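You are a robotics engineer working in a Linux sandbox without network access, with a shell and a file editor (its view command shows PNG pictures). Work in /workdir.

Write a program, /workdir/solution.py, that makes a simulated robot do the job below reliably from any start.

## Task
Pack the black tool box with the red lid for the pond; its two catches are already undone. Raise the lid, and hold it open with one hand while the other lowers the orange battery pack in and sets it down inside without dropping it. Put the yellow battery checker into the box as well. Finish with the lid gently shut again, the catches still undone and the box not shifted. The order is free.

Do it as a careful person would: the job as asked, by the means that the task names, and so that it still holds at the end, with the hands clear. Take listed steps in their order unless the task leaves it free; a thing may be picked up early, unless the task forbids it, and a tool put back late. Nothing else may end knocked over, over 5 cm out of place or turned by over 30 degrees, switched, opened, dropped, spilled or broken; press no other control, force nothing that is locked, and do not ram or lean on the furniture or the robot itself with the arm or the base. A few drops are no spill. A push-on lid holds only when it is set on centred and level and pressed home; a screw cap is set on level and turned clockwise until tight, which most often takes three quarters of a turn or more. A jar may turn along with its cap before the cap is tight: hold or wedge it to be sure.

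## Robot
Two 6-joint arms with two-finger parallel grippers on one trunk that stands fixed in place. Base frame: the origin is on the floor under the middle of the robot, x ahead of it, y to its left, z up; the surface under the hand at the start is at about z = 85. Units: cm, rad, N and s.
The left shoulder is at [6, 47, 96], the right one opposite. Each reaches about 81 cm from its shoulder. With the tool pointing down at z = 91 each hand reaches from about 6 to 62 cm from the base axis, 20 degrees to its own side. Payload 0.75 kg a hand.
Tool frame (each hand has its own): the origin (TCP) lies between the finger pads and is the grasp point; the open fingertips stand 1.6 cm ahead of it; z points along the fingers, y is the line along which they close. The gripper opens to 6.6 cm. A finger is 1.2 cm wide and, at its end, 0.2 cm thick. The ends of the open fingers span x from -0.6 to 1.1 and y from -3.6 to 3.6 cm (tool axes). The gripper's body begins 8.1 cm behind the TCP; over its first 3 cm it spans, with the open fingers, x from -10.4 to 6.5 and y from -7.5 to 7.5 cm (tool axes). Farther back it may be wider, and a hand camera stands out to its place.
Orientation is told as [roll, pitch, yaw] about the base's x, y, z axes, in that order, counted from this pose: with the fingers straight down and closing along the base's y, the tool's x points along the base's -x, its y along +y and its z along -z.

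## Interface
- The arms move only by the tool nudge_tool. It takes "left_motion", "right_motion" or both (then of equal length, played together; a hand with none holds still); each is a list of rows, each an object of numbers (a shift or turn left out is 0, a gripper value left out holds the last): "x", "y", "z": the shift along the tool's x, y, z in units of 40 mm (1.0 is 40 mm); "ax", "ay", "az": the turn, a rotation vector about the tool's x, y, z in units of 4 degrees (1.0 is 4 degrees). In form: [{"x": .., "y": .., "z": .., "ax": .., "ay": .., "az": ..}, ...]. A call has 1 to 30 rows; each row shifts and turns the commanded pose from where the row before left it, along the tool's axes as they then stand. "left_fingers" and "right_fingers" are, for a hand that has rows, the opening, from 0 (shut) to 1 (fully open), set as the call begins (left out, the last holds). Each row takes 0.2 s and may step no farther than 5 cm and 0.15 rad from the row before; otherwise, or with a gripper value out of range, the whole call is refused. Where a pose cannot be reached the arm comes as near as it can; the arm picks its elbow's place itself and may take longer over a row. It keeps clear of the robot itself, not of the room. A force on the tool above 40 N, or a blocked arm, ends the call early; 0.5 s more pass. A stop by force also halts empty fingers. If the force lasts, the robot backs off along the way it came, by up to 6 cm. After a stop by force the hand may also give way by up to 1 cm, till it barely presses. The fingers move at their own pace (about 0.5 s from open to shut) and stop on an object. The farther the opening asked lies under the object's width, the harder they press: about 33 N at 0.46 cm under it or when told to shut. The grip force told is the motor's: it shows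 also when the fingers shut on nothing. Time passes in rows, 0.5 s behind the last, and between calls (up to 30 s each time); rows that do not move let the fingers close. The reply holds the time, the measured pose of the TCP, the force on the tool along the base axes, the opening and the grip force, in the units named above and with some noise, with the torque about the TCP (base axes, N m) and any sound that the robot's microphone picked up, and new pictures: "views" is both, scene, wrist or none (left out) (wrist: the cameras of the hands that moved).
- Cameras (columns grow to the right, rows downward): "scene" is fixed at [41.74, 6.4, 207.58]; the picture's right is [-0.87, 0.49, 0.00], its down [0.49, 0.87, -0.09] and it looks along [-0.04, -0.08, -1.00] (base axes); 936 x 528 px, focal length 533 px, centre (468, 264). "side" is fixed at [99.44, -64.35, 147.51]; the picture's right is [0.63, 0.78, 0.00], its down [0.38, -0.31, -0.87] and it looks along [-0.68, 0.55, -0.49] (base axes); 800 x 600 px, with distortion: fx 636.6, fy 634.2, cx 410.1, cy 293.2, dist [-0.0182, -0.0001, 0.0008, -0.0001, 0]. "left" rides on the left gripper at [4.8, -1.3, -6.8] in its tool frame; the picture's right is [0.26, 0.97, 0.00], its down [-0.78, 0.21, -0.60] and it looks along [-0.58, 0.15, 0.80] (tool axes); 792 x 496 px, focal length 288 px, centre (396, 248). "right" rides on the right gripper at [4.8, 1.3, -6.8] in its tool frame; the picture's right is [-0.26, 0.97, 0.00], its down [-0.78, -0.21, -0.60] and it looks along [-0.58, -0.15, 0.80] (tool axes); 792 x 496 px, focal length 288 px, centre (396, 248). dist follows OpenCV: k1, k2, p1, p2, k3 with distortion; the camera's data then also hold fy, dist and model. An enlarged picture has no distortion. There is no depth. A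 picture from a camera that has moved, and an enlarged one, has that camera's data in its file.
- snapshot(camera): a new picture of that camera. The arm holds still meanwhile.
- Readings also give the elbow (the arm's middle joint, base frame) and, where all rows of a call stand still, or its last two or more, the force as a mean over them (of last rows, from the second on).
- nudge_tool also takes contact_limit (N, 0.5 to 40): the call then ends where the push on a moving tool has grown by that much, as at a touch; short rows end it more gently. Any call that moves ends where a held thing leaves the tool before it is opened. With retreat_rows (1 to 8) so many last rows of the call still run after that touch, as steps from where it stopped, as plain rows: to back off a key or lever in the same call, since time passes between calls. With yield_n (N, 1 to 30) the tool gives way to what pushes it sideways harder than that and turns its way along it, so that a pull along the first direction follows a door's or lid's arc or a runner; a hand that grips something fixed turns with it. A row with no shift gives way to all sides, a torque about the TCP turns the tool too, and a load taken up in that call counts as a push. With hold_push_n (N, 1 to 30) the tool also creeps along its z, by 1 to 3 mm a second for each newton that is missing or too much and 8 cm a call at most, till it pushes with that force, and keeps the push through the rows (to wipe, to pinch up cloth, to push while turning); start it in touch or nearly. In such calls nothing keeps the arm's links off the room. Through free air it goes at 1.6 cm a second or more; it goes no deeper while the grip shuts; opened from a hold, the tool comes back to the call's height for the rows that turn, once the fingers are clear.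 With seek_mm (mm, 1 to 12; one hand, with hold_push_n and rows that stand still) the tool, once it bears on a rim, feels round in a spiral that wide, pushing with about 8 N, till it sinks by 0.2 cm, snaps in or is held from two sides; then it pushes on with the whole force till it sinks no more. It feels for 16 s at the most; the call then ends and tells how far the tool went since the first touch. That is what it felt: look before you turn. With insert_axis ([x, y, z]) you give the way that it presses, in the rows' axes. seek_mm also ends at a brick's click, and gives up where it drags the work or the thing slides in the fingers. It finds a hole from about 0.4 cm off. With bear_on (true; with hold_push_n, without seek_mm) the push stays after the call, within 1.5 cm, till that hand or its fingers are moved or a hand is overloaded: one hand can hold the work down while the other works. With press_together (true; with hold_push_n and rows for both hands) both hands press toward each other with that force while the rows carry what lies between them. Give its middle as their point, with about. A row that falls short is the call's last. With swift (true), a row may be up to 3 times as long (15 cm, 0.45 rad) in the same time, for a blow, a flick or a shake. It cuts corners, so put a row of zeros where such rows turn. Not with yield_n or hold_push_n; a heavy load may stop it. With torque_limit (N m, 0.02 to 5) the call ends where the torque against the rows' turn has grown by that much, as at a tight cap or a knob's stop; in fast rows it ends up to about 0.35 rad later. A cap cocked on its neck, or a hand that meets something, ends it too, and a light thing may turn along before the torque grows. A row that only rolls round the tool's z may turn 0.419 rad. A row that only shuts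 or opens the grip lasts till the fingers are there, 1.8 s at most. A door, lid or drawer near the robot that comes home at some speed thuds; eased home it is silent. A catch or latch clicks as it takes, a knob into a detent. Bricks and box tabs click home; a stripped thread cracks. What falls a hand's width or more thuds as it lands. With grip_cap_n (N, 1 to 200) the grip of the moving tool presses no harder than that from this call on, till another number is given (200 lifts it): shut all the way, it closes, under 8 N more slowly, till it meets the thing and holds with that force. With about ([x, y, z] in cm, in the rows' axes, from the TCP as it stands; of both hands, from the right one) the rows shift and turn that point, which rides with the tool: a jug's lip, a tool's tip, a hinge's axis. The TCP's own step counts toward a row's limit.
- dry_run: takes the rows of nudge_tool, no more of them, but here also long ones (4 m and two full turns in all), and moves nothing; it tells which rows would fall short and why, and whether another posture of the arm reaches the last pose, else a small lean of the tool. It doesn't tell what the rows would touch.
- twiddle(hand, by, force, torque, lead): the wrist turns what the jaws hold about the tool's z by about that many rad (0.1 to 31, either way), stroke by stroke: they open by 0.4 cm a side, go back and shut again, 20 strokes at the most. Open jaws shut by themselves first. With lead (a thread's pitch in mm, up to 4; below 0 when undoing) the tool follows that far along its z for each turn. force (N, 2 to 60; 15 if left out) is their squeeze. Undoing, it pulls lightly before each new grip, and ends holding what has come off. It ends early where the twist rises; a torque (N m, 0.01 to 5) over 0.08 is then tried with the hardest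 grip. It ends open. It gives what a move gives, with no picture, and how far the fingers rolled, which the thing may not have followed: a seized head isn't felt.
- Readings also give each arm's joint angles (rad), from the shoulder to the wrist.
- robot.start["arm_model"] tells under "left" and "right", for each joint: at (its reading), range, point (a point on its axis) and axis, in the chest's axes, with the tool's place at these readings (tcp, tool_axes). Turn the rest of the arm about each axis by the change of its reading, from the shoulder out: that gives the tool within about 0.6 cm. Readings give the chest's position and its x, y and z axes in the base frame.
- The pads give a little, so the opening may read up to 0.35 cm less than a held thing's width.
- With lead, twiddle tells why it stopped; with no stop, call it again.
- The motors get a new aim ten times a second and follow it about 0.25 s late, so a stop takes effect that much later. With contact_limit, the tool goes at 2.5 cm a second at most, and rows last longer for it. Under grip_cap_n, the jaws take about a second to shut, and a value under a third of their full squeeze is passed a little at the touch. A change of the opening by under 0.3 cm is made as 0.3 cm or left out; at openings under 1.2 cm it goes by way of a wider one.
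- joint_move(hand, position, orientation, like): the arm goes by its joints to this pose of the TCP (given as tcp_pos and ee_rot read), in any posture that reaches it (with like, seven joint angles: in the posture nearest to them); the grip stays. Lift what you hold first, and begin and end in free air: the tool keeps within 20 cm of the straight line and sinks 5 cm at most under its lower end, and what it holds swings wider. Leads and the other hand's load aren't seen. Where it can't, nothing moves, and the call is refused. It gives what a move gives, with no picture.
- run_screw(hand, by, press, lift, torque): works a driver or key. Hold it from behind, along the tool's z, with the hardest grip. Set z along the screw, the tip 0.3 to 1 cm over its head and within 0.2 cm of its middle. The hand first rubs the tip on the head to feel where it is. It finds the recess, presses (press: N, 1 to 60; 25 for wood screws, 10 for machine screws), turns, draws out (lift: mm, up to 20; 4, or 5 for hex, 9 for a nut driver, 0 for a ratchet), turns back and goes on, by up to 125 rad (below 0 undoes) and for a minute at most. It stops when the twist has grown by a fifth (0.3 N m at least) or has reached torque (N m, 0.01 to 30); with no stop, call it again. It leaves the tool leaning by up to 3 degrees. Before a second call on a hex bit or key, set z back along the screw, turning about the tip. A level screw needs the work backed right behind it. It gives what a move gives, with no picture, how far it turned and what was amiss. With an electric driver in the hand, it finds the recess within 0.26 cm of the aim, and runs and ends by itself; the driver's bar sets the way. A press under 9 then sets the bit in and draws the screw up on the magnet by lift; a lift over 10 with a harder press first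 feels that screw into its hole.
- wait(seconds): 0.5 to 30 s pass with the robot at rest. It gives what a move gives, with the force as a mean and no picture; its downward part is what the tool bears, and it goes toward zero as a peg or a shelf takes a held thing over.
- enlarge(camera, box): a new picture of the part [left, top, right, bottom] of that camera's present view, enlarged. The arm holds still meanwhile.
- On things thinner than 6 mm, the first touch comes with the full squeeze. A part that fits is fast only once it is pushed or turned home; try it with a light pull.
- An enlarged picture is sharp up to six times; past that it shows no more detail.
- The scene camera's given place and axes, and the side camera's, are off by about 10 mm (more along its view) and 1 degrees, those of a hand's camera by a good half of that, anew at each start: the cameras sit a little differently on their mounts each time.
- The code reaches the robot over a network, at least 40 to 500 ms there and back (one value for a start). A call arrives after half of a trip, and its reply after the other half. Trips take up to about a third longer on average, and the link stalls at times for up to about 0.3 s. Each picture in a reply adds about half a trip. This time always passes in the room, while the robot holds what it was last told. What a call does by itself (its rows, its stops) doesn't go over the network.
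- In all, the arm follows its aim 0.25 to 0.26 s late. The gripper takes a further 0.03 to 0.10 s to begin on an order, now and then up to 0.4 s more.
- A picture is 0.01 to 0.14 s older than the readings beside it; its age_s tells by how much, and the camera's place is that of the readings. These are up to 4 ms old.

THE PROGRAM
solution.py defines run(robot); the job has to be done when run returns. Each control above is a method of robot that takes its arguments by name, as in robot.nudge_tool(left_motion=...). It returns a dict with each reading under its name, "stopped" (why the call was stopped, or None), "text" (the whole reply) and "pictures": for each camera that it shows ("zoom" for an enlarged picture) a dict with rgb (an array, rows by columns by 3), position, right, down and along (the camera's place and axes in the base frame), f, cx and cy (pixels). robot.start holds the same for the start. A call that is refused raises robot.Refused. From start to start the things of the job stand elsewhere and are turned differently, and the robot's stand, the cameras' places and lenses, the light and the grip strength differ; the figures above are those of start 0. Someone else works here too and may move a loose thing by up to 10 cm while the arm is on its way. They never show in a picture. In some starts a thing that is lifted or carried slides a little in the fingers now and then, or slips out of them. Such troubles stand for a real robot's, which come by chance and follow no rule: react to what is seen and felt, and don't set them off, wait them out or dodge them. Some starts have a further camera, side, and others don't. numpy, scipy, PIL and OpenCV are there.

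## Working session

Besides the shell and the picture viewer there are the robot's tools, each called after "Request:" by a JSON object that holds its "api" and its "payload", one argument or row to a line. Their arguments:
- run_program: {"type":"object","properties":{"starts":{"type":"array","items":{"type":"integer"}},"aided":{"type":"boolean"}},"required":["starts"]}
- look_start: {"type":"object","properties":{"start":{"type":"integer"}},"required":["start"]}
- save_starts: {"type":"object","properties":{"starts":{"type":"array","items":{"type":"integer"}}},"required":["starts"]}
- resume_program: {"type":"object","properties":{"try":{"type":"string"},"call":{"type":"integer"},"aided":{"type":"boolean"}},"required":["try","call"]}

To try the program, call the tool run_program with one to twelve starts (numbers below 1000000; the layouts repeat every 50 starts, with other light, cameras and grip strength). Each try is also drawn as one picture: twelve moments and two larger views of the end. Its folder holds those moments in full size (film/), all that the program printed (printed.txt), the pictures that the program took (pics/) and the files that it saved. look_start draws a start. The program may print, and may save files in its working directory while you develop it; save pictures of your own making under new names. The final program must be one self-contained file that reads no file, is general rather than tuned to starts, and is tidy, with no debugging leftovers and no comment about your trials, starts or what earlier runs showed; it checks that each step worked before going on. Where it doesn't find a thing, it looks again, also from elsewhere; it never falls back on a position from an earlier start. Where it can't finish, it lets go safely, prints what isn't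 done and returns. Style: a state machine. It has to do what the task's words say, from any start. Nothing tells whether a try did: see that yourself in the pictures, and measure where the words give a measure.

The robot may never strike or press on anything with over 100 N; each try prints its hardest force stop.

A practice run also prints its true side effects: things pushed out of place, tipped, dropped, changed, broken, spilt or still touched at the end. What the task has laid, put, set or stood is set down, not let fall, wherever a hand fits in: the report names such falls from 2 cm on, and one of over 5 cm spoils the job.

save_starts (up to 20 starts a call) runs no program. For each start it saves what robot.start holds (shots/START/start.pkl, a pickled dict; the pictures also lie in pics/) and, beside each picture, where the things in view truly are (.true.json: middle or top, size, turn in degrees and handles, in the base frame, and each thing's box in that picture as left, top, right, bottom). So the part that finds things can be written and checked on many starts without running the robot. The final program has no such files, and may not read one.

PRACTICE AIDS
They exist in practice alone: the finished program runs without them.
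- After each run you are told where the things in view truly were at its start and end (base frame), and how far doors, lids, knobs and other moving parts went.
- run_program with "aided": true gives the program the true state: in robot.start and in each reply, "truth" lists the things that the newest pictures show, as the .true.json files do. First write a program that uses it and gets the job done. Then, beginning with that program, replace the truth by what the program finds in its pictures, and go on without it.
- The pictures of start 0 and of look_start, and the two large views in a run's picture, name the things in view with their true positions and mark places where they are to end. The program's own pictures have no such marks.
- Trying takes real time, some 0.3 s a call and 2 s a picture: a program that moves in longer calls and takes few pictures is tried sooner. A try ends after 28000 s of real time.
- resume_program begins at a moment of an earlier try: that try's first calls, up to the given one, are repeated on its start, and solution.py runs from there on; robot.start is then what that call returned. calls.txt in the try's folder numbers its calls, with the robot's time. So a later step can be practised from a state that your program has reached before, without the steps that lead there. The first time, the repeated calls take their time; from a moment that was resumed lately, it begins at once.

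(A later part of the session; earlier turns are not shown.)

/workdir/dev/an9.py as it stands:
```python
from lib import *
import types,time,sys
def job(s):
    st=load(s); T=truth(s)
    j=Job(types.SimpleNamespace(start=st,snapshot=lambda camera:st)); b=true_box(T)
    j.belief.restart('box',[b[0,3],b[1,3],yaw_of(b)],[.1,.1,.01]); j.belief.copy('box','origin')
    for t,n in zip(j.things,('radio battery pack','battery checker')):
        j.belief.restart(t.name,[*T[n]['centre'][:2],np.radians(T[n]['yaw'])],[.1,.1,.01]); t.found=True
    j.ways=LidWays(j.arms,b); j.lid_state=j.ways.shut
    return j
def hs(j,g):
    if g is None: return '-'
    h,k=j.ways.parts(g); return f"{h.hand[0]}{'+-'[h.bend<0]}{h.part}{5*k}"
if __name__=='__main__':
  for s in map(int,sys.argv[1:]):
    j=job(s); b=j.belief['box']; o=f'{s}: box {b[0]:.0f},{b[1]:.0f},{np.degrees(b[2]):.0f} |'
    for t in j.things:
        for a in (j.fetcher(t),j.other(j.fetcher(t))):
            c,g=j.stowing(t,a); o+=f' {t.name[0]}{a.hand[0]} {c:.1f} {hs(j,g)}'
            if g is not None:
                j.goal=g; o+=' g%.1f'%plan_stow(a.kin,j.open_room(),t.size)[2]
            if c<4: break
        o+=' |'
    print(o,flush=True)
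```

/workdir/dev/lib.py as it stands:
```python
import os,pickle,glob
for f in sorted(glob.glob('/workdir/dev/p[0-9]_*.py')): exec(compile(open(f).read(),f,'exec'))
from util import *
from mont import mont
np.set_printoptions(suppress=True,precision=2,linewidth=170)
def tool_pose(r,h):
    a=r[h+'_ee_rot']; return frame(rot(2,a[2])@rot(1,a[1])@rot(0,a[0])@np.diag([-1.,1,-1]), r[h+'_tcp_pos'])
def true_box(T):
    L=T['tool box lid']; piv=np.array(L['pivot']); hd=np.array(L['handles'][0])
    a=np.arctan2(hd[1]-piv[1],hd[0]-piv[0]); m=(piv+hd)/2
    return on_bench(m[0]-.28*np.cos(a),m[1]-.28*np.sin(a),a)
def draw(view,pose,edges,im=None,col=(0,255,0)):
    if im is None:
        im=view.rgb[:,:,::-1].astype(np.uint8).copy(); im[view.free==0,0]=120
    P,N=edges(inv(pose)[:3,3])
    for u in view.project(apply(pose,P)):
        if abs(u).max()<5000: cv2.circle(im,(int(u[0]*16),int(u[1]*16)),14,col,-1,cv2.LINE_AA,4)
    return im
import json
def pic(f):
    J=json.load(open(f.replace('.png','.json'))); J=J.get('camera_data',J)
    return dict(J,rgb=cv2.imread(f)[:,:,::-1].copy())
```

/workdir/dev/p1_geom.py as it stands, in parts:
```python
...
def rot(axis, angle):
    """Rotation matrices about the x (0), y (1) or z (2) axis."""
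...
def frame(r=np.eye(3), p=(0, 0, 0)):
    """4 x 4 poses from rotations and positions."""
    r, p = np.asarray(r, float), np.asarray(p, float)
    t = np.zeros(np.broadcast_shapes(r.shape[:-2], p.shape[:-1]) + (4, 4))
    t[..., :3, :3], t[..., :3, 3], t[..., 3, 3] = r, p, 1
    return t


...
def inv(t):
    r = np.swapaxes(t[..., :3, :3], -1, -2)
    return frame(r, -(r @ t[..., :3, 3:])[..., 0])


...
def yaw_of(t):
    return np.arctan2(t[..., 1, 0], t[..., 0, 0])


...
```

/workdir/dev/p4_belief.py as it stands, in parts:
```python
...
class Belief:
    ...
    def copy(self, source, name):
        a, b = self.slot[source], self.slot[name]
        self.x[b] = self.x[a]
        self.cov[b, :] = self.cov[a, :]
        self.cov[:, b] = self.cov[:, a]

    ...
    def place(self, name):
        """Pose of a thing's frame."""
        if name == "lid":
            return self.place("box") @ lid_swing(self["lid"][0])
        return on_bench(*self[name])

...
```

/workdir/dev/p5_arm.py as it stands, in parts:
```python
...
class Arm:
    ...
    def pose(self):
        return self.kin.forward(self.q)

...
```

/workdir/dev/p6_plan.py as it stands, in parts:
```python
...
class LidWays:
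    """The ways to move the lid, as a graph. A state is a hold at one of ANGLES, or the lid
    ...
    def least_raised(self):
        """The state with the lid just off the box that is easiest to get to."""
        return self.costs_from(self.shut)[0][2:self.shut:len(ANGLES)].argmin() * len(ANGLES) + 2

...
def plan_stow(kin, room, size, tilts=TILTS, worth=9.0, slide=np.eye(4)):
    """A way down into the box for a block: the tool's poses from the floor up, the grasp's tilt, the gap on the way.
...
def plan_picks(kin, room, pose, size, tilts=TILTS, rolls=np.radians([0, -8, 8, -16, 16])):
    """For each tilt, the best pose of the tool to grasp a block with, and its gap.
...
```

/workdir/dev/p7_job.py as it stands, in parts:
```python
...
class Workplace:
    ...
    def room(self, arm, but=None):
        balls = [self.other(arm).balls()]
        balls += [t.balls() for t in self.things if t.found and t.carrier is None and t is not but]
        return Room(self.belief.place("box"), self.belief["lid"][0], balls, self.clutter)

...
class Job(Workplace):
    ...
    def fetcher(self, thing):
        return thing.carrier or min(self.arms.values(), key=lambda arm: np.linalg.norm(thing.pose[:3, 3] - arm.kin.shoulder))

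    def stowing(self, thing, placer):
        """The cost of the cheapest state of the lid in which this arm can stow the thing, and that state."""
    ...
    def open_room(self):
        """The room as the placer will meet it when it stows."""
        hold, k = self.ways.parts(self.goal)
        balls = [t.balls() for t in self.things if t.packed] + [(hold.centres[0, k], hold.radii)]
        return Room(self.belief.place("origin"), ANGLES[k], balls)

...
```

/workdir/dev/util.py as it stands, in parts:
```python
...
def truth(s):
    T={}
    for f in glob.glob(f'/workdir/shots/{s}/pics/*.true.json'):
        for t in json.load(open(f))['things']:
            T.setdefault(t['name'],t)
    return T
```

```bash
cd /workdir/dev; cat > an12.py <<'EOF'
from an9 import *
np.set_printoptions(suppress=True,precision=1,linewidth=170)
for s,k in ((7,0),(16,1),(21,0),(34,0),(34,1)):
    j=job(s); t=j.things[k]; a=j.fetcher(t); P=inv(j.belief.place('box'))@t.pose
    print(s,t.name,'box',j.belief['box'][:2],round(np.degrees(j.belief['box'][2])),'thing',t.pose[:2,3],round(np.degrees(yaw_of(t.pose))),'in box frame',P[:2,3],round(np.degrees(yaw_of(P))))
    tilts=np.radians(np.arange(-70,71,10))
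    for ang in (0,80):
        j.belief['lid'][0]=np.radians(ang)
        print('  ',ang,plan_picks(a.kin,j.room(a,t),t.pose,t.size,tilts)[1])
    print('  big roll',plan_picks(a.kin,j.room(a,t),t.pose,t.size,tilts,np.radians([-24,24,-32,32]))[1]+1.2)
    print('  across',plan_picks(a.kin,j.room(a,t),t.pose@frame(rot(2,np.pi/2)),t.size[[1,0,2]],tilts)[1])
EOF
python3 an12.py; cat /tmp/a0.txt | tail -1
```

```text
7 pack box [44.2 -2.6] 164 thing [ 54.6 -28.6] -6 in box frame [-17.2  22. ] -170
   0 [-4.2 -2.1 -1.8 -1.9 -2.  -1.3  0.3  1.6  0.9 -1.2 -1.7 -2.  -1.8 -2.1 -2.2]
   80 [-4.2 -2.1 -1.6 -1.8 -2.  -1.7 -1.5 -1.9 -1.7 -1.6 -2.1 -1.8 -1.7 -1.6 -2.2]
  big roll [-3.7 -2.1 -1.4 -3.  -1.1 -1.1  0.3 -0.2 -0.1 -0.  -0.2 -2.8 -1.6 -1.6 -2.3]
  across [-4.2 -1.3  1.5  2.5  1.1  0.  -0.5 -1.8 -1.4 -0.7  0.9  1.4  3.2  1.7 -0.3]
16 checker box [35.4  5.1] 179 thing [40.9 31.9] 174 in box frame [ -5.2 -26.9] -5
   0 [-5.6 -2.8 -0.  -0.5 -0.1  0.4 -0.1  0.1  0.3  0.4 -0.1 -0.5  0.2 -0.5 -1.8]
   80 [-5.6 -2.8 -0.  -0.5 -0.1  0.4 -0.1  0.1  0.3  0.4 -0.1 -0.5  0.2 -0.5 -1.8]
  big roll [-4.1 -1.8 -1.  -1.6  1.6  2.   2.   2.   2.2  2.3  1.1 -1.6 -1.7 -1.7 -1.1]
  across [-5.6 -2.8  0.   2.8  3.5  3.4  1.6 -0.1 -0.9  1.2  3.5  3.5  2.2  0.3 -1.7]
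21 pack box [41.6 -0.7] -161 thing [ 40.  -26.6] 165 in box frame [ 9.7 24.1] -34
   0 [-4.2 -1.7 -1.6  0.4  0.2 -0.1 -0.7 -1.7 -1.  -0.2  0.1  0.4 -1.4 -1.3 -1.8]
   80 [-4.2 -1.7 -1.6  0.4  0.2 -0.1 -0.6 -1.3 -0.8 -0.2  0.1  0.4 -1.4 -1.3 -1.8]
  big roll [-3.7 -1.3  0.5  1.2  1.1  1.1  0.9  0.6  0.7  1.   0.8  0.7  0.2 -1.6 -1.8]
  across [-4.2 -1.3  1.5  3.1  2.4  1.2 -0.   0.1  0.5  1.5  2.8  2.9  3.   1.7 -0.3]
34 pack box [43.4 -3.9] -10 thing [ 50.5 -33.7] -13 in box frame [ 12.  -28.2] -3
   0 [-4.2 -1.3  0.5  0.4  0.6  1.1  2.   1.5  1.5  1.1  0.8  0.5  0.8  0.2 -0.7]
   80 [-4.2 -1.3  0.5  0.4  0.6  1.1  2.   1.5  1.5  1.1  0.8  0.5  0.8  0.2 -0.7]
  big roll [-3.7 -1.3  1.3 -2.9 -0.7  1.8  1.8  1.8  1.8  1.8 -0.3 -3.  -2.9 -1.4 -0.2]
  across [-4.2 -1.3  1.5  3.5  3.5  3.5  3.3  1.8  1.5  3.4  3.5  3.5  3.5  1.7 -0.3]
34 checker box [43.4 -3.9] -10 thing [42.2 24.1] 155 in box frame [-6.  27.4] 165
   0 [-5.6 -2.8 -0.   1.2  1.3  0.4  0.   0.5  1.   1.4  1.4  1.   1.3  0.3 -2.2]
   80 [-5.6 -2.8 -0.   0.1  0.9  0.4  0.   0.5  1.   1.4  1.4 -0.2  1.3  0.3 -2.2]
  big roll [-4.1 -1.4  1.2  1.1  2.3  2.   2.   2.3  2.3  2.3  2.3  1.1  1.9  1.5 -0.6]
  across [-5.6 -2.8  0.   2.8  3.5  3.5  2.2  0.6 -0.7  1.3  3.5  3.5  2.2  0.3 -1.7]
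38: p c3.7 tilt 34 stow 2.9 pick 2.6 roll 0 q4 56/81 | c c3.9 tilt 24 stow 2.6 pick 3.5 roll 0 q4 26/54 |
```

```bash
cd /workdir/dev; cat > an13.py <<'EOF'
from an9 import *
j=job(13); b0=j.belief['box'].copy(); print(b0[:2],np.degrees(b0[2]),[(t.name,t.pose[:2,3].round(0)) for t in j.things])
for dx,dy in ((0,2),(0,4),(0,6),(0,9),(-3,0),(-4,4)):
    j.belief['box'][:]=b0+[dx,dy,0]; j.belief['origin'][:]=j.belief['box']; j.ways=LidWays(j.arms,j.belief.place('box')); j.lid_state=j.ways.shut
    o=f'{dx},{dy}'
    for t in j.things:
        for a in j.arms.values():
            c,g=j.stowing(t,a); o+=f' {t.name[0]}{a.hand[0]} {c:.1f} {hs(j,g)}'
            if g is not None:
                j.goal=g; o+=' g%.1f'%plan_stow(a.kin,j.open_room(),t.size)[2]
    print(o,hs(j,j.ways.least_raised()),flush=True)
for s in range(40):
    b=true_box(truth(s)); a=np.degrees(yaw_of(b))
    if 30<abs(a)<150: print(s,b[:2,3].round(0),round(a))
EOF
python3 an13.py
```

```text
[ 39.42 -18.33] 83.36748538486154 [('pack', array([ 45., -42.])), ('checker', array([32., 19.]))]
0,2 pl 6.9 r+bar80 g1.7 pr inf - cl 11.1 r+bar80 g0.1 cr inf - r+bar10
0,4 pl 6.6 r+bar80 g1.9 pr inf - cl 1.9 r+bar80 g1.7 cr inf - r+bar10
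0,6 pl 6.0 r+bar80 g2.6 pr inf - cl 1.0 r+bar80 g2.3 cr inf - r+bar10
0,9 pl 6.1 r+bar80 g3.1 pr inf - cl 1.1 r+bar80 g2.5 cr inf - r+bar10
-3,0 pl 9.1 r+bar80 g1.1 pr inf - cl 6.8 r+bar80 g0.7 cr inf - r+bar10
-4,4 pl 6.1 r+bar80 g2.1 pr inf - cl 1.8 r+bar80 g1.8 cr inf - r+bar10
9 [43. -4.] -84
13 [ 39. -18.] 83
17 [42. -0.] -88
25 [42. -5.] 100
```

Request:
{"api": "run_program", "payload": {
  "starts": [16,21,34,1,5,24,28,39],
  "aided": true
}}

```text
start 16: the program ran to its end; ended at 373 s after 199 calls; force stops 0; side effects: none; picture: runs/017_start16/film.png
truly, at the start (base frame, cm): tool box lid middle [35.2, 5.1, 101.7], turned to -0.0 degrees (shut 0.0, open 105.0); radio battery pack middle [28.4, -37.7, 87.5], turned -103.0 degrees; tool box middle [35.0, 5.1, 91.1], turned -91.0 degrees; battery checker middle [40.9, 31.9, 86.5], turned 174.0 degrees; vice jaw middle [23.0, -67.0, 92.0], slid to 0.0 (shut 0.0, open 8.0); vice screw bar middle [15.5, -67.0, 89.6], turned to 0.0 degrees (shut 0.0, open 200.0); left tool box catch middle [22.8, 16.5, 93.7], turned to 100.0 degrees (shut 0.0, open 100.0); hull end cap middle [53.5, 55.0, 85.8], turned -90.0 degrees; brass nut middle [55.2, -54.6, 86.6], turned 2.0 degrees; deck hatch plate middle [55.0, -41.0, 85.3], turned -90.0 degrees; rudder push rod middle [64.6, 43.4, 95.9], slid to -0.0 (shut 0.0, open 0.7); steel parts dish middle [55.0, -58.0, 87.1], turned -90.0 degrees; brass nut middle [57.2, -55.0, 86.6], turned -90.0 degrees; rudder servo wheel middle [60.8, 29.3, 95.4], turned to 0.0 degrees (shut 0.0, open 45.0); tray power lead middle [56.2, 25.5, 92.1], turned to 0.0 degrees (shut 0.0, open -25.0); brass nut middle [58.4, -56.8, 86.6], turned -67.0 degrees
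truly, at the end (base frame, cm): tool box lid middle [35.2, 5.1, 101.7], turned to -0.0 degrees (shut 0.0, open 105.0); radio battery pack middle [32.4, -0.8, 87.9], turned 145.0 degrees; tool box middle [35.0, 5.1, 91.1], turned -91.0 degrees; battery checker middle [37.8, 15.7, 86.9], turned -148.0 degrees; vice jaw middle [23.0, -67.0, 92.0], slid to 0.0 (shut 0.0, open 8.0); vice screw bar middle [15.5, -67.0, 89.6], turned to 0.0 degrees (shut 0.0, open 200.0); left tool box catch middle [22.8, 16.4, 93.7], turned to 100.0 degrees (shut 0.0, open 100.0); hull end cap middle [53.5, 55.0, 85.8], turned -90.0 degrees; brass nut middle [55.2, -54.6, 86.6], turned 2.0 degrees; rudder push rod middle [64.6, 43.4, 95.9], slid to -0.0 (shut 0.0, open 0.7); deck hatch plate middle [55.0, -41.0, 85.3], turned -90.0 degrees; steel parts dish middle [55.0, -58.0, 87.1], turned -90.0 degrees; brass nut middle [57.2, -55.0, 86.6], turned -90.0 degrees; rudder servo wheel middle [60.8, 29.3, 95.4], turned to 0.0 degrees (shut 0.0, open 45.0); tray power lead middle [56.2, 25.5, 92.1], turned to 0.0 degrees (shut 0.0, open -25.0); port drive shaft middle [65.2, 49.6, 92.8], turned to -0.0 degrees (shut 0.0, open 360.0)
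truly, parts that move: tool box lid turns from 0 (shut) to 105 (open) degrees: -0 at the start, -0 to 91.2 on the way, -0 at the end; vice jaw slides from 0 (shut) to 80 (open) mm: 0 at the start, 0 to 0 on the way, 0 at the end; vice screw bar turns from 0 (shut) to 200 (open) degrees: 0 at the start, 0 to 0 on the way, 0 at the end; left tool box catch turns from 0 (shut) to 100 (open) degrees: 100 at the start, 100 to 100 on the way, 100 at the end; rudder push rod slides from 0 (shut) to 7 (open) mm: -0 at the start, -0 to -0 on the way, -0 at the end; rudder servo wheel turns from 0 (shut) to 45 (open) degrees: 0 at the start, 0 to 0 on the way, 0 at the end; tray power lead turns from 0 (shut) to -25 (open) degrees: 0 at the start, 0 to 0 on the way, 0 at the end; right tool box catch turns from 0 (shut) to 100 (open) degrees: 100 at the start, 100 to 100 on the way, 100 at the end
The box is packed and shut.

start 21: the program ran to its end; ended at 451 s after 226 calls; force stops 0; side effects: none; picture: runs/017_start21/film.png
truly, at the start (base frame, cm): tool box lid middle [41.3, -0.8, 101.7], turned to -0.0 degrees (shut 0.0, open 105.0); radio battery pack middle [40.0, -26.6, 87.5], turned 165.0 degrees; tool box middle [41.1, -0.8, 91.1], turned -72.0 degrees; battery checker middle [31.9, 29.3, 86.5], turned 51.0 degrees; vice jaw middle [28.0, -67.0, 92.0], slid to 0.0 (shut 0.0, open 8.0); vice screw bar middle [20.5, -67.0, 89.6], turned to 0.0 degrees (shut 0.0, open 200.0); right tool box catch middle [33.0, -15.4, 93.7], turned to 100.0 degrees (shut 0.0, open 100.0); hull end cap middle [58.5, 55.0, 85.8], turned -90.0 degrees; brass nut middle [60.2, -54.6, 86.6], turned 2.0 degrees; deck hatch plate middle [60.0, -41.0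, 85.3], turned -90.0 degrees; steel parts dish middle [60.0, -58.0, 87.1], turned -90.0 degrees; brass nut middle [62.2, -55.0, 86.6], turned -90.0 degrees; rudder push rod middle [69.6, 43.4, 95.9], slid to -0.0 (shut 0.0, open 0.7); tray power lead middle [61.2, 25.5, 92.1], turned to 0.0 degrees (shut 0.0, open -25.0); rudder servo wheel middle [65.8, 29.3, 95.4], turned to 0.0 degrees (shut 0.0, open 45.0)
truly, at the end (base frame, cm): tool box lid middle [40.9, -0.5, 101.7], turned to -0.0 degrees (shut 0.0, open 105.0); radio battery pack middle [49.4, -10.0, 87.9], turned -28.0 degrees; tool box middle [40.7, -0.5, 91.1], turned -71.0 degrees; battery checker middle [41.0, 6.6, 86.9], turned 164.0 degrees; vice jaw middle [28.0, -67.0, 92.0], slid to 0.0 (shut 0.0, open 8.0); vice screw bar middle [20.5, -67.0, 89.6], turned to 0.0 degrees (shut 0.0, open 200.0); right tool box catch middle [32.7, -15.1, 93.7], turned to 100.0 degrees (shut 0.0, open 100.0); hull end cap middle [58.5, 55.0, 85.8], turned -90.0 degrees; brass nut middle [60.2, -54.6, 86.6], turned 2.0 degrees; deck hatch plate middle [60.0, -41.0, 85.3], turned -90.0 degrees; steel parts dish middle [60.0, -58.0, 87.1], turned -90.0 degrees; rudder push rod middle [69.6, 43.4, 95.9], slid to -0.0 (shut 0.0, open 0.7); tray power lead middle [61.2, 25.5, 92.1], turned to 0.0 degrees (shut 0.0, open -25.0); brass nut middle [62.2, -55.0, 86.6], turned -90.0 degrees; rudder servo wheel middle [65.8, 29.3, 95.4], turned to 0.0 degrees (shut 0.0, open 45.0)
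truly, parts that move: tool box lid turns from 0 (shut) to 105 (open) degrees: -0 at the start, -0 to 83.5 on the way, -0 at the end; vice jaw slides from 0 (shut) to 80 (open) mm: 0 at the start, 0 to 0 on the way, 0 at the end; vice screw bar turns from 0 (shut) to 200 (open) degrees: 0 at the start, 0 to 0 on the way, 0 at the end; right tool box catch turns from 0 (shut) to 100 (open) degrees: 100 at the start, 100 to 100 on the way, 100 at the end; rudder push rod slides from 0 (shut) to 7 (open) mm: -0 at the start, -0 to -0 on the way, -0 at the end; tray power lead turns from 0 (shut) to -25 (open) degrees: 0 at the start, 0 to 0 on the way, 0 at the end; rudder servo wheel turns from 0 (shut) to 45 (open) degrees: 0 at the start, 0 to 0 on the way, 0 at the end; left tool box catch turns from 0 (shut) to 100 (open) degrees: 100 at the start, 100 to 100 on the way, 100 at the end
The box is packed and shut.

start 34: the program ran to its end; ended at 358 s after 203 calls; force stops 0; side effects: none; picture: runs/017_start34/film.png
truly, at the start (base frame, cm): tool box lid middle [43.7, -3.9, 101.7], turned to -0.0 degrees (shut 0.0, open 105.0); radio battery pack middle [50.5, -33.7, 87.5], turned -13.0 degrees; tool box middle [43.9, -4.0, 91.1], turned 80.0 degrees; battery checker middle [42.2, 24.1, 86.5], turned 155.0 degrees; vice jaw middle [28.0, -67.0, 92.0], slid to 0.0 (shut 0.0, open 8.0); vice screw bar middle [20.5, -67.0, 89.6], turned to 0.0 degrees (shut 0.0, open 200.0); hull end cap middle [58.5, 55.0, 85.8], turned -90.0 degrees; brass nut middle [60.2, -54.6, 86.6], turned 2.0 degrees; deck hatch plate middle [60.0, -41.0, 85.3], turned -90.0 degrees; steel parts dish middle [60.0, -58.0, 87.1], turned -90.0 degrees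; left tool box catch middle [54.2, -17.1, 93.7], turned to 100.0 degrees (shut 0.0, open 100.0); brass nut middle [62.2, -55.0, 86.6], turned -90.0 degrees; rudder push rod middle [69.6, 43.4, 95.9], slid to -0.0 (shut 0.0, open 0.7); tray power lead middle [61.2, 25.5, 92.1], turned to 0.0 degrees (shut 0.0, open -25.0); rudder servo wheel middle [65.8, 29.3, 95.4], turned to 0.0 degrees (shut 0.0, open 45.0)
truly, at the end (base frame, cm): tool box lid middle [43.9, -3.7, 101.7], turned to -0.0 degrees (shut 0.0, open 105.0); radio battery pack middle [41.5, -12.1, 87.9], turned -55.0 degrees; tool box middle [44.1, -3.7, 91.1], turned 82.0 degrees; battery checker middle [42.4, 3.7, 86.9], turned 45.0 degrees; vice jaw middle [28.0, -67.0, 92.0], slid to 0.0 (shut 0.0, open 8.0); vice screw bar middle [20.5, -67.0, 89.6], turned to 0.0 degrees (shut 0.0, open 200.0); hull end cap middle [58.5, 55.0, 85.8], turned -90.0 degrees; brass nut middle [60.2, -54.6, 86.6], turned 2.0 degrees; deck hatch plate middle [60.0, -41.0, 85.3], turned -90.0 degrees; steel parts dish middle [60.0, -58.0, 87.1], turned -90.0 degrees; rudder push rod middle [69.6, 43.4, 95.9], slid to -0.0 (shut 0.0, open 0.7); left tool box catch middle [54.7, -16.6, 93.7], turned to 100.0 degrees (shut 0.0, open 100.0)
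truly, parts that move: tool box lid turns from 0 (shut) to 105 (open) degrees: -0 at the start, -0 to 100.9 on the way, -0 at the end; vice jaw slides from 0 (shut) to 80 (open) mm: 0 at the start, 0 to 0 on the way, 0 at the end; vice screw bar turns from 0 (shut) to 200 (open) degrees: 0 at the start, 0 to 0 on the way, 0 at the end; left tool box catch turns from 0 (shut) to 100 (open) degrees: 100 at the start, 100 to 100 on the way, 100 at the end; rudder push rod slides from 0 (shut) to 7 (open) mm: -0 at the start, -0 to -0 on the way, -0 at the end; tray power lead turns from 0 (shut) to -25 (open) degrees: 0 at the start, 0 to 0 on the way, 0 at the end; rudder servo wheel turns from 0 (shut) to 45 (open) degrees: 0 at the start, 0 to 0 on the way, 0 at the end; right tool box catch turns from 0 (shut) to 100 (open) degrees: 100 at the start, 100 to 100 on the way, 100 at the end
Setback: the checker isn't where it was
The box is packed and shut.

start 1: the program ran to its end; ended at 395 s after 192 calls; force stops 0; side effects: none; picture: runs/017_start1/film.png
truly, at the start (base frame, cm): tool box lid middle [40.8, 0.0, 101.7], turned to -0.0 degrees (shut 0.0, open 105.0); radio battery pack middle [38.9, -32.2, 87.5], turned 130.0 degrees; tool box middle [40.6, 0.0, 91.1], turned -90.0 degrees; battery checker middle [44.1, 40.5, 86.5], turned 24.0 degrees; vice jaw middle [23.0, -67.0, 92.0], slid to 0.0 (shut 0.0, open 8.0); vice screw bar middle [15.5, -67.0, 89.6], turned to 0.0 degrees (shut 0.0, open 200.0); hull end cap middle [53.5, 55.0, 85.8], turned -90.0 degrees; brass nut middle [55.2, -54.6, 86.6], turned 2.0 degrees; deck hatch plate middle [55.0, -41.0, 85.3], turned -90.0 degrees; rudder push rod middle [64.6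, 43.4, 95.9], slid to -0.0 (shut 0.0, open 0.7); steel parts dish middle [55.0, -58.0, 87.1], turned -90.0 degrees; brass nut middle [57.2, -55.0, 86.6], turned -90.0 degrees; rudder servo wheel middle [60.8, 29.3, 95.4], turned to 0.0 degrees (shut 0.0, open 45.0); tray power lead middle [56.2, 25.5, 92.1], turned to 0.0 degrees (shut 0.0, open -25.0); brass nut middle [58.4, -56.8, 86.6], turned -67.0 degrees; port drive shaft middle [65.2, 49.6, 92.8], turned to -0.0 degrees (shut 0.0, open 360.0)
truly, at the end (base frame, cm): tool box lid middle [40.8, -0.2, 101.7], turned to -0.0 degrees (shut 0.0, open 105.0); radio battery pack middle [44.2, -6.0, 87.9], turned 33.0 degrees; tool box middle [40.6, -0.2, 91.1], turned -90.0 degrees; battery checker middle [43.5, 6.8, 86.9], turned -39.0 degrees; vice jaw middle [23.0, -67.0, 92.0], slid to 0.0 (shut 0.0, open 8.0); vice screw bar middle [15.5, -67.0, 89.6], turned to 0.0 degrees (shut 0.0, open 200.0); hull end cap middle [53.5, 55.0, 85.8], turned -90.0 degrees; brass nut middle [55.2, -54.6, 86.6], turned 2.0 degrees; rudder push rod middle [64.6, 43.4, 95.9], slid to -0.0 (shut 0.0, open 0.7); deck hatch plate middle [55.0, -41.0, 85.3], turned -90.0 degrees; steel parts dish middle [55.0, -58.0, 87.1], turned -90.0 degrees; brass nut middle [57.2, -55.0, 86.6], turned -90.0 degrees; rudder servo wheel middle [60.8, 29.3, 95.4], turned to 0.0 degrees (shut 0.0, open 45.0); tray power lead middle [56.2, 25.5, 92.1], turned to 0.0 degrees (shut 0.0, open -25.0); brass nut middle [58.4, -56.8, 86.6], turned -67.0 degrees; right tool box catch middle [28.3, -11.4, 93.7], turned to 100.0 degrees (shut 0.0, open 100.0)
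truly, parts that move: tool box lid turns from 0 (shut) to 105 (open) degrees: -0 at the start, -0 to 91.1 on the way, -0 at the end; vice jaw slides from 0 (shut) to 80 (open) mm: 0 at the start, 0 to 0 on the way, 0 at the end; vice screw bar turns from 0 (shut) to 200 (open) degrees: 0 at the start, 0 to 0 on the way, 0 at the end; rudder push rod slides from 0 (shut) to 7 (open) mm: -0 at the start, -0 to -0 on the way, -0 at the end; rudder servo wheel turns from 0 (shut) to 45 (open) degrees: 0 at the start, 0 to 0 on the way, 0 at the end; tray power lead turns from 0 (shut) to -25 (open) degrees: 0 at the start, 0 to 0 on the way, 0 at the end; port drive shaft turns from 0 (shut) to 360 (open) degrees: -0 at the start, -0 to -0 on the way, -0 at the end; left tool box catch turns from 0 (shut) to 100 (open) degrees: 100 at the start, 100 to 100 on the way, 100 at the end
The box is packed and shut.

start 5: the program ran to its end; ended at 423 s after 208 calls; force stops 0; side effects: none; picture: runs/017_start5/film.png
truly, at the start (base frame, cm): tool box lid middle [36.7, 4.3, 101.7], turned to -0.0 degrees (shut 0.0, open 105.0); radio battery pack middle [36.4, -27.1, 87.5], turned 119.0 degrees; tool box middle [36.5, 4.2, 91.1], turned -76.0 degrees; battery checker middle [39.4, 42.0, 86.5], turned 140.0 degrees; vice jaw middle [23.0, -67.0, 92.0], slid to 0.0 (shut 0.0, open 8.0); vice screw bar middle [15.5, -67.0, 89.6], turned to 0.0 degrees (shut 0.0, open 200.0); hull end cap middle [53.5, 55.0, 85.8], turned -90.0 degrees; brass nut middle [55.2, -54.6, 86.6], turned 2.0 degrees; deck hatch plate middle [55.0, -41.0, 85.3], turned -90.0 degrees; rudder push rod middle [64.6, 43.4, 95.9], slid to -0.0 (shut 0.0, open 0.7);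 steel parts dish middle [55.0, -58.0, 87.1], turned -90.0 degrees; brass nut middle [57.2, -55.0, 86.6], turned -90.0 degrees; rudder servo wheel middle [60.8, 29.3, 95.4], turned to 0.0 degrees (shut 0.0, open 45.0); tray power lead middle [56.2, 25.5, 92.1], turned to 0.0 degrees (shut 0.0, open -25.0); brass nut middle [58.4, -56.8, 86.6], turned -67.0 degrees; port drive shaft middle [65.2, 49.6, 92.8], turned to -0.0 degrees (shut 0.0, open 360.0)
truly, at the end (base frame, cm): tool box lid middle [36.5, 4.4, 101.7], turned to -0.0 degrees (shut 0.0, open 105.0); radio battery pack middle [42.6, -4.6, 87.9], turned -19.0 degrees; tool box middle [36.3, 4.4, 91.1], turned -76.0 degrees; battery checker middle [31.8, 15.1, 86.9], turned -29.0 degrees; vice jaw middle [23.0, -67.0, 92.0], slid to 0.0 (shut 0.0, open 8.0); vice screw bar middle [15.5, -67.0, 89.6], turned to 0.0 degrees (shut 0.0, open 200.0); hull end cap middle [53.5, 55.0, 85.8], turned -90.0 degrees; brass nut middle [55.2, -54.6, 86.6], turned 2.0 degrees; deck hatch plate middle [55.0, -41.0, 85.3], turned -90.0 degrees; rudder push rod middle [64.6, 43.4, 95.9], slid to -0.0 (shut 0.0, open 0.7); steel parts dish middle [55.0, -58.0, 87.1], turned -90.0 degrees; brass nut middle [57.2, -55.0, 86.6], turned -90.0 degrees; rudder servo wheel middle [60.8, 29.3, 95.4], turned to 0.0 degrees (shut 0.0, open 45.0); tray power lead middle [56.2, 25.5, 92.1], turned to 0.0 degrees (shut 0.0, open -25.0); brass nut middle [58.4, -56.8, 86.6], turned -67.0 degrees; port drive shaft middle [65.2, 49.6, 92.8], turned to -0.0 degrees (shut 0.0, open 360.0)
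truly, parts that move: tool box lid turns from 0 (shut) to 105 (open) degrees: -0 at the start, -0 to 92 on the way, -0 at the end; vice jaw slides from 0 (shut) to 80 (open) mm: 0 at the start, 0 to 0 on the way, 0 at the end; vice screw bar turns from 0 (shut) to 200 (open) degrees: 0 at the start, 0 to 0 on the way, 0 at the end; rudder push rod slides from 0 (shut) to 7 (open) mm: -0 at the start, -0 to -0 on the way, -0 at the end; rudder servo wheel turns from 0 (shut) to 45 (open) degrees: 0 at the start, 0 to 0 on the way, 0 at the end; tray power lead turns from 0 (shut) to -25 (open) degrees: 0 at the start, 0 to 0 on the way, 0 at the end; port drive shaft turns from 0 (shut) to 360 (open) degrees: -0 at the start, -0 to -0 on the way, -0 at the end; left tool box catch turns from 0 (shut) to 100 (open) degrees: 100 at the start, 100 to 100 on the way, 100 at the end
The box is packed and shut.

start 24: the program ran to its end; ended at 439 s after 210 calls; force stops 0; side effects: none; picture: runs/017_start24/film.png
truly, at the start (base frame, cm): tool box lid middle [49.3, 0.0, 101.7], turned to -0.0 degrees (shut 0.0, open 105.0); radio battery pack middle [46.2, -37.1, 87.5], turned 140.0 degrees; tool box middle [49.1, 0.0, 91.1], turned -93.0 degrees; battery checker middle [60.0, 33.1, 86.5], turned 65.0 degrees; vice jaw middle [38.0, -72.0, 92.0], slid to 0.0 (shut 0.0, open 8.0); vice screw bar middle [30.5, -72.0, 89.6], turned to 0.0 degrees (shut 0.0, open 200.0); left tool box catch middle [37.4, 11.9, 93.7], turned to 100.0 degrees (shut 0.0, open 100.0); right tool box catch middle [36.1, -10.4, 93.7], turned to 100.0 degrees (shut 0.0, open 100.0)
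truly, at the end (base frame, cm): tool box lid middle [49.4, 0.0, 101.7], turned to -0.0 degrees (shut 0.0, open 105.0); radio battery pack middle [51.5, -5.4, 87.9], turned 33.0 degrees; tool box middle [49.1, 0.0, 91.1], turned -92.0 degrees; battery checker middle [50.6, 8.7, 86.9], turned -52.0 degrees; vice jaw middle [38.0, -72.0, 92.0], slid to 0.0 (shut 0.0, open 8.0); vice screw bar middle [30.5, -72.0, 89.6], turned to 0.0 degrees (shut 0.0, open 200.0); left tool box catch middle [37.2, 11.7, 93.7], turned to 100.0 degrees (shut 0.0, open 100.0); right tool box catch middle [36.4, -10.7, 93.7], turned to 100.0 degrees (shut 0.0, open 100.0)
truly, parts that move: tool box lid turns from 0 (shut) to 105 (open) degrees: -0 at the start, -0 to 80.8 on the way, -0 at the end; vice jaw slides from 0 (shut) to 80 (open) mm: 0 at the start, 0 to 0 on the way, 0 at the end; vice screw bar turns from 0 (shut) to 200 (open) degrees: 0 at the start, 0 to 0 on the way, 0 at the end; left tool box catch turns from 0 (shut) to 100 (open) degrees: 100 at the start, 100 to 100 on the way, 100 at the end; right tool box catch turns from 0 (shut) to 100 (open) degrees: 100 at the start, 100 to 100 on the way, 100 at the end; tray power lead turns from 0 (shut) to -25 (open) degrees: 0 at the start, 0 to 0 on the way, 0 at the end; rudder servo wheel turns from 0 (shut) to 45 (open) degrees: 0 at the start, 0 to 0 on the way, 0 at the end; rudder push rod slides from 0 (shut) to 7 (open) mm: -0 at the start, -0 to -0 on the way, -0 at the end
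The box is packed and shut.

start 28: the program ran to its end; ended at 465 s after 218 calls; force stops 0; side effects: none; picture: runs/017_start28/film.png
truly, at the start (base frame, cm): tool box lid middle [50.8, 0.0, 101.7], turned to -0.0 degrees (shut 0.0, open 105.0); radio battery pack middle [46.9, -39.5, 87.5], turned -72.0 degrees; tool box middle [50.6, 0.0, 91.1], turned -90.0 degrees; battery checker middle [46.3, 31.7, 86.5], turned 13.0 degrees; vice jaw middle [33.0, -67.0, 92.0], slid to 0.0 (shut 0.0, open 8.0); vice screw bar middle [25.5, -67.0, 89.6], turned to 0.0 degrees (shut 0.0, open 200.0); right tool box catch middle [38.2, -11.2, 93.7], turned to 100.0 degrees (shut 0.0, open 100.0); left tool box catch middle [38.2, 11.2, 93.7], turned to 100.0 degrees (shut 0.0, open 100.0)
truly, at the end (base frame, cm): tool box lid middle [51.2, -0.1, 101.7], turned to -0.0 degrees (shut 0.0, open 105.0); radio battery pack middle [54.8, -4.8, 87.9], turned -145.0 degrees; tool box middle [51.0, -0.1, 91.1], turned -89.0 degrees; battery checker middle [54.1, 6.4, 86.9], turned 136.0 degrees; vice jaw middle [33.0, -67.0, 92.0], slid to 0.0 (shut 0.0, open 8.0); vice screw bar middle [25.5, -67.0, 89.6], turned to 0.0 degrees (shut 0.0, open 200.0); right tool box catch middle [38.7, -11.4, 93.7], turned to 100.0 degrees (shut 0.0, open 100.0); left tool box catch middle [38.5, 11.0, 93.7], turned to 100.0 degrees (shut 0.0, open 100.0)
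truly, parts that move: tool box lid turns from 0 (shut) to 105 (open) degrees: -0 at the start, -0 to 82.2 on the way, -0 at the end; vice jaw slides from 0 (shut) to 80 (open) mm: 0 at the start, 0 to 0 on the way, 0 at the end; vice screw bar turns from 0 (shut) to 200 (open) degrees: 0 at the start, 0 to 0 on the way, 0 at the end; right tool box catch turns from 0 (shut) to 100 (open) degrees: 100 at the start, 100 to 100 on the way, 100 at the end; left tool box catch turns from 0 (shut) to 100 (open) degrees: 100 at the start, 100 to 100 on the way, 100 at the end; tray power lead turns from 0 (shut) to -25 (open) degrees: 0 at the start, 0 to 0 on the way, 0 at the end; rudder servo wheel turns from 0 (shut) to 45 (open) degrees: 0 at the start, 0 to 0 on the way, 0 at the end; rudder push rod slides from 0 (shut) to 7 (open) mm: -0 at the start, -0 to -0 on the way, -0 at the end
The box is packed and shut.

start 39: the program ran to its end; ended at 497 s after 222 calls; force stops 0; side effects: none; picture: runs/017_start39/film.png
truly, at the start (base frame, cm): tool box lid middle [50.8, 0.0, 101.7], turned to -0.0 degrees (shut 0.0, open 105.0); radio battery pack middle [53.0, -33.2, 87.5], turned -53.0 degrees; tool box middle [50.6, 0.0, 91.1], turned -90.0 degrees; battery checker middle [37.4, 34.5, 86.5], turned -81.0 degrees; vice jaw middle [33.0, -67.0, 92.0], slid to 0.0 (shut 0.0, open 8.0); vice screw bar middle [25.5, -67.0, 89.6], turned to 0.0 degrees (shut 0.0, open 200.0); right tool box catch middle [38.2, -11.2, 93.7], turned to 100.0 degrees (shut 0.0, open 100.0); left tool box catch middle [38.2, 11.2, 93.7], turned to 100.0 degrees (shut 0.0, open 100.0)
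truly, at the end (base frame, cm): tool box lid middle [51.3, 0.0, 101.7], turned to -0.0 degrees (shut 0.0, open 105.0); radio battery pack middle [54.7, -5.9, 87.9], turned 35.0 degrees; tool box middle [51.1, 0.0, 91.1], turned -89.0 degrees; battery checker middle [53.9, 6.7, 86.9], turned -36.0 degrees; vice jaw middle [33.0, -67.0, 92.0], slid to 0.0 (shut 0.0, open 8.0); vice screw bar middle [25.5, -67.0, 89.6], turned to 0.0 degrees (shut 0.0, open 200.0); right tool box catch middle [38.8, -11.3, 93.7], turned to 100.0 degrees (shut 0.0, open 100.0); left tool box catch middle [38.6, 11.1, 93.7], turned to 100.0 degrees (shut 0.0, open 100.0)
truly, parts that move: tool box lid turns from 0 (shut) to 105 (open) degrees: -0 at the start, -0 to 81.9 on the way, -0 at the end; vice jaw slides from 0 (shut) to 80 (open) mm: 0 at the start, 0 to 0 on the way, 0 at the end; vice screw bar turns from 0 (shut) to 200 (open) degrees: 0 at the start, 0 to 0 on the way, 0 at the end; right tool box catch turns from 0 (shut) to 100 (open) degrees: 100 at the start, 100 to 100 on the way, 100 at the end; left tool box catch turns from 0 (shut) to 100 (open) degrees: 100 at the start, 100 to 100 on the way, 100 at the end; tray power lead turns from 0 (shut) to -25 (open) degrees: 0 at the start, 0 to 0 on the way, 0 at the end; rudder servo wheel turns from 0 (shut) to 45 (open) degrees: 0 at the start, 0 to 0 on the way, 0 at the end; plane servo wheel turns from 0 (shut) to 45 (open) degrees: -0 at the start, -0 to -0 on the way, -0 at the end
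Setback: the pack isn't where it was
The box is packed and shut.
```

```bash
cd /workdir/dev && python3 summ.py 017; wc -l p*.py debug.py; cat build.sh; ls /workdir
```

```text
017_start1 | l+lip, r+side, c↓85.2@90(t0), l+side, p↓85.5@91(t1), r+lip | maxshift 0.3 liderr 0.8 end -0.0 0.0 -0.2 0.0 badfits 2 calls 192 pics 58 real 588 cpu 36 | The box is packed and shut.
017_start5 | r+lip, l+side, p↓85.5@81(t0), r+side, c↓85.5@92(t0), l+lip | maxshift 0.7 liderr 0.8 end -0.0 -0.2 0.3 0.0 badfits 0 calls 208 pics 58 real 636 cpu 38 | The box is packed and shut.
017_start16 | l+lip, r+side, c↓85.5@79(t1), l+side, p↓85.4@91(t1), r+lip | maxshift 0.3 liderr 1.2 end -0.0 0.0 -0.1 0.0 badfits 4 calls 199 pics 60 real 564 cpu 37 | The box is packed and shut.
017_start21 | r+lip, l+side, p↓85.7@83(t0), r+front, c↓85.5@78(t0), l-lip | maxshift 0.8 liderr 0.9 end -0.0 -0.5 0.3 0.0 badfits 2 calls 226 pics 59 real 675 cpu 35 | The box is packed and shut.
017_start24 | l+lip, r+side, c↓85.5@80(t2), l+side, p↓85.6@81(t0), r+lip | maxshift 1.1 liderr 0.9 end -0.0 -0.01 -0.01 1.1 badfits 4 calls 210 pics 65 real 631 cpu 37 | The box is packed and shut.
017_start28 | r+lip, l+side, p↓85.4@81(t0), r+side, c↓85.7@82(t1), l+lip | maxshift 0.9 liderr 0.8 end -0.0 0.4 -0.11 0.6 badfits 2 calls 218 pics 61 real 662 cpu 37 | The box is packed and shut.
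017_start34 | r+bar, MV61, MV62, !#65 the checker isn't where it was, c↓85.5@98(t2), l+lip, p↓85.5@100(t2), r+bar | maxshift 0.6 liderr 1.5 end -0.0 0.23 0.21 1.1 badfits 0 calls 203 pics 56 real 528 cpu 32 | The box is packed and shut.
017_start39 | l+lip, r+side, c↓85.6@81(t2), l+front, !#135 the pack isn't where it was, p↓85.4@82(t1), r+lip | maxshift 2.0 liderr 1.3 end -0.0 0.5 0.09 0.6 badfits 1 calls 222 pics 63 real 714 cpu 41 | The box is packed and shut.
  134 p1_geom.py
   56 p2_shapes.py
  331 p3_vision.py
   88 p4_belief.py
  148 p5_arm.py
  362 p6_plan.py
  649 p7_job.py
   95 debug.py
 1863 total
#!/bin/bash
cd /workdir/dev
if [ "$1" = final ]; then cat p[1-7]_*.py > ../solution.py; else cat p[1-7]_*.py debug.py > ../solution.py; fi
python3 -m py_compile ../solution.py; rm -rf ../__pycache__
dev
pics
runs
shots
solution.py
start0
```

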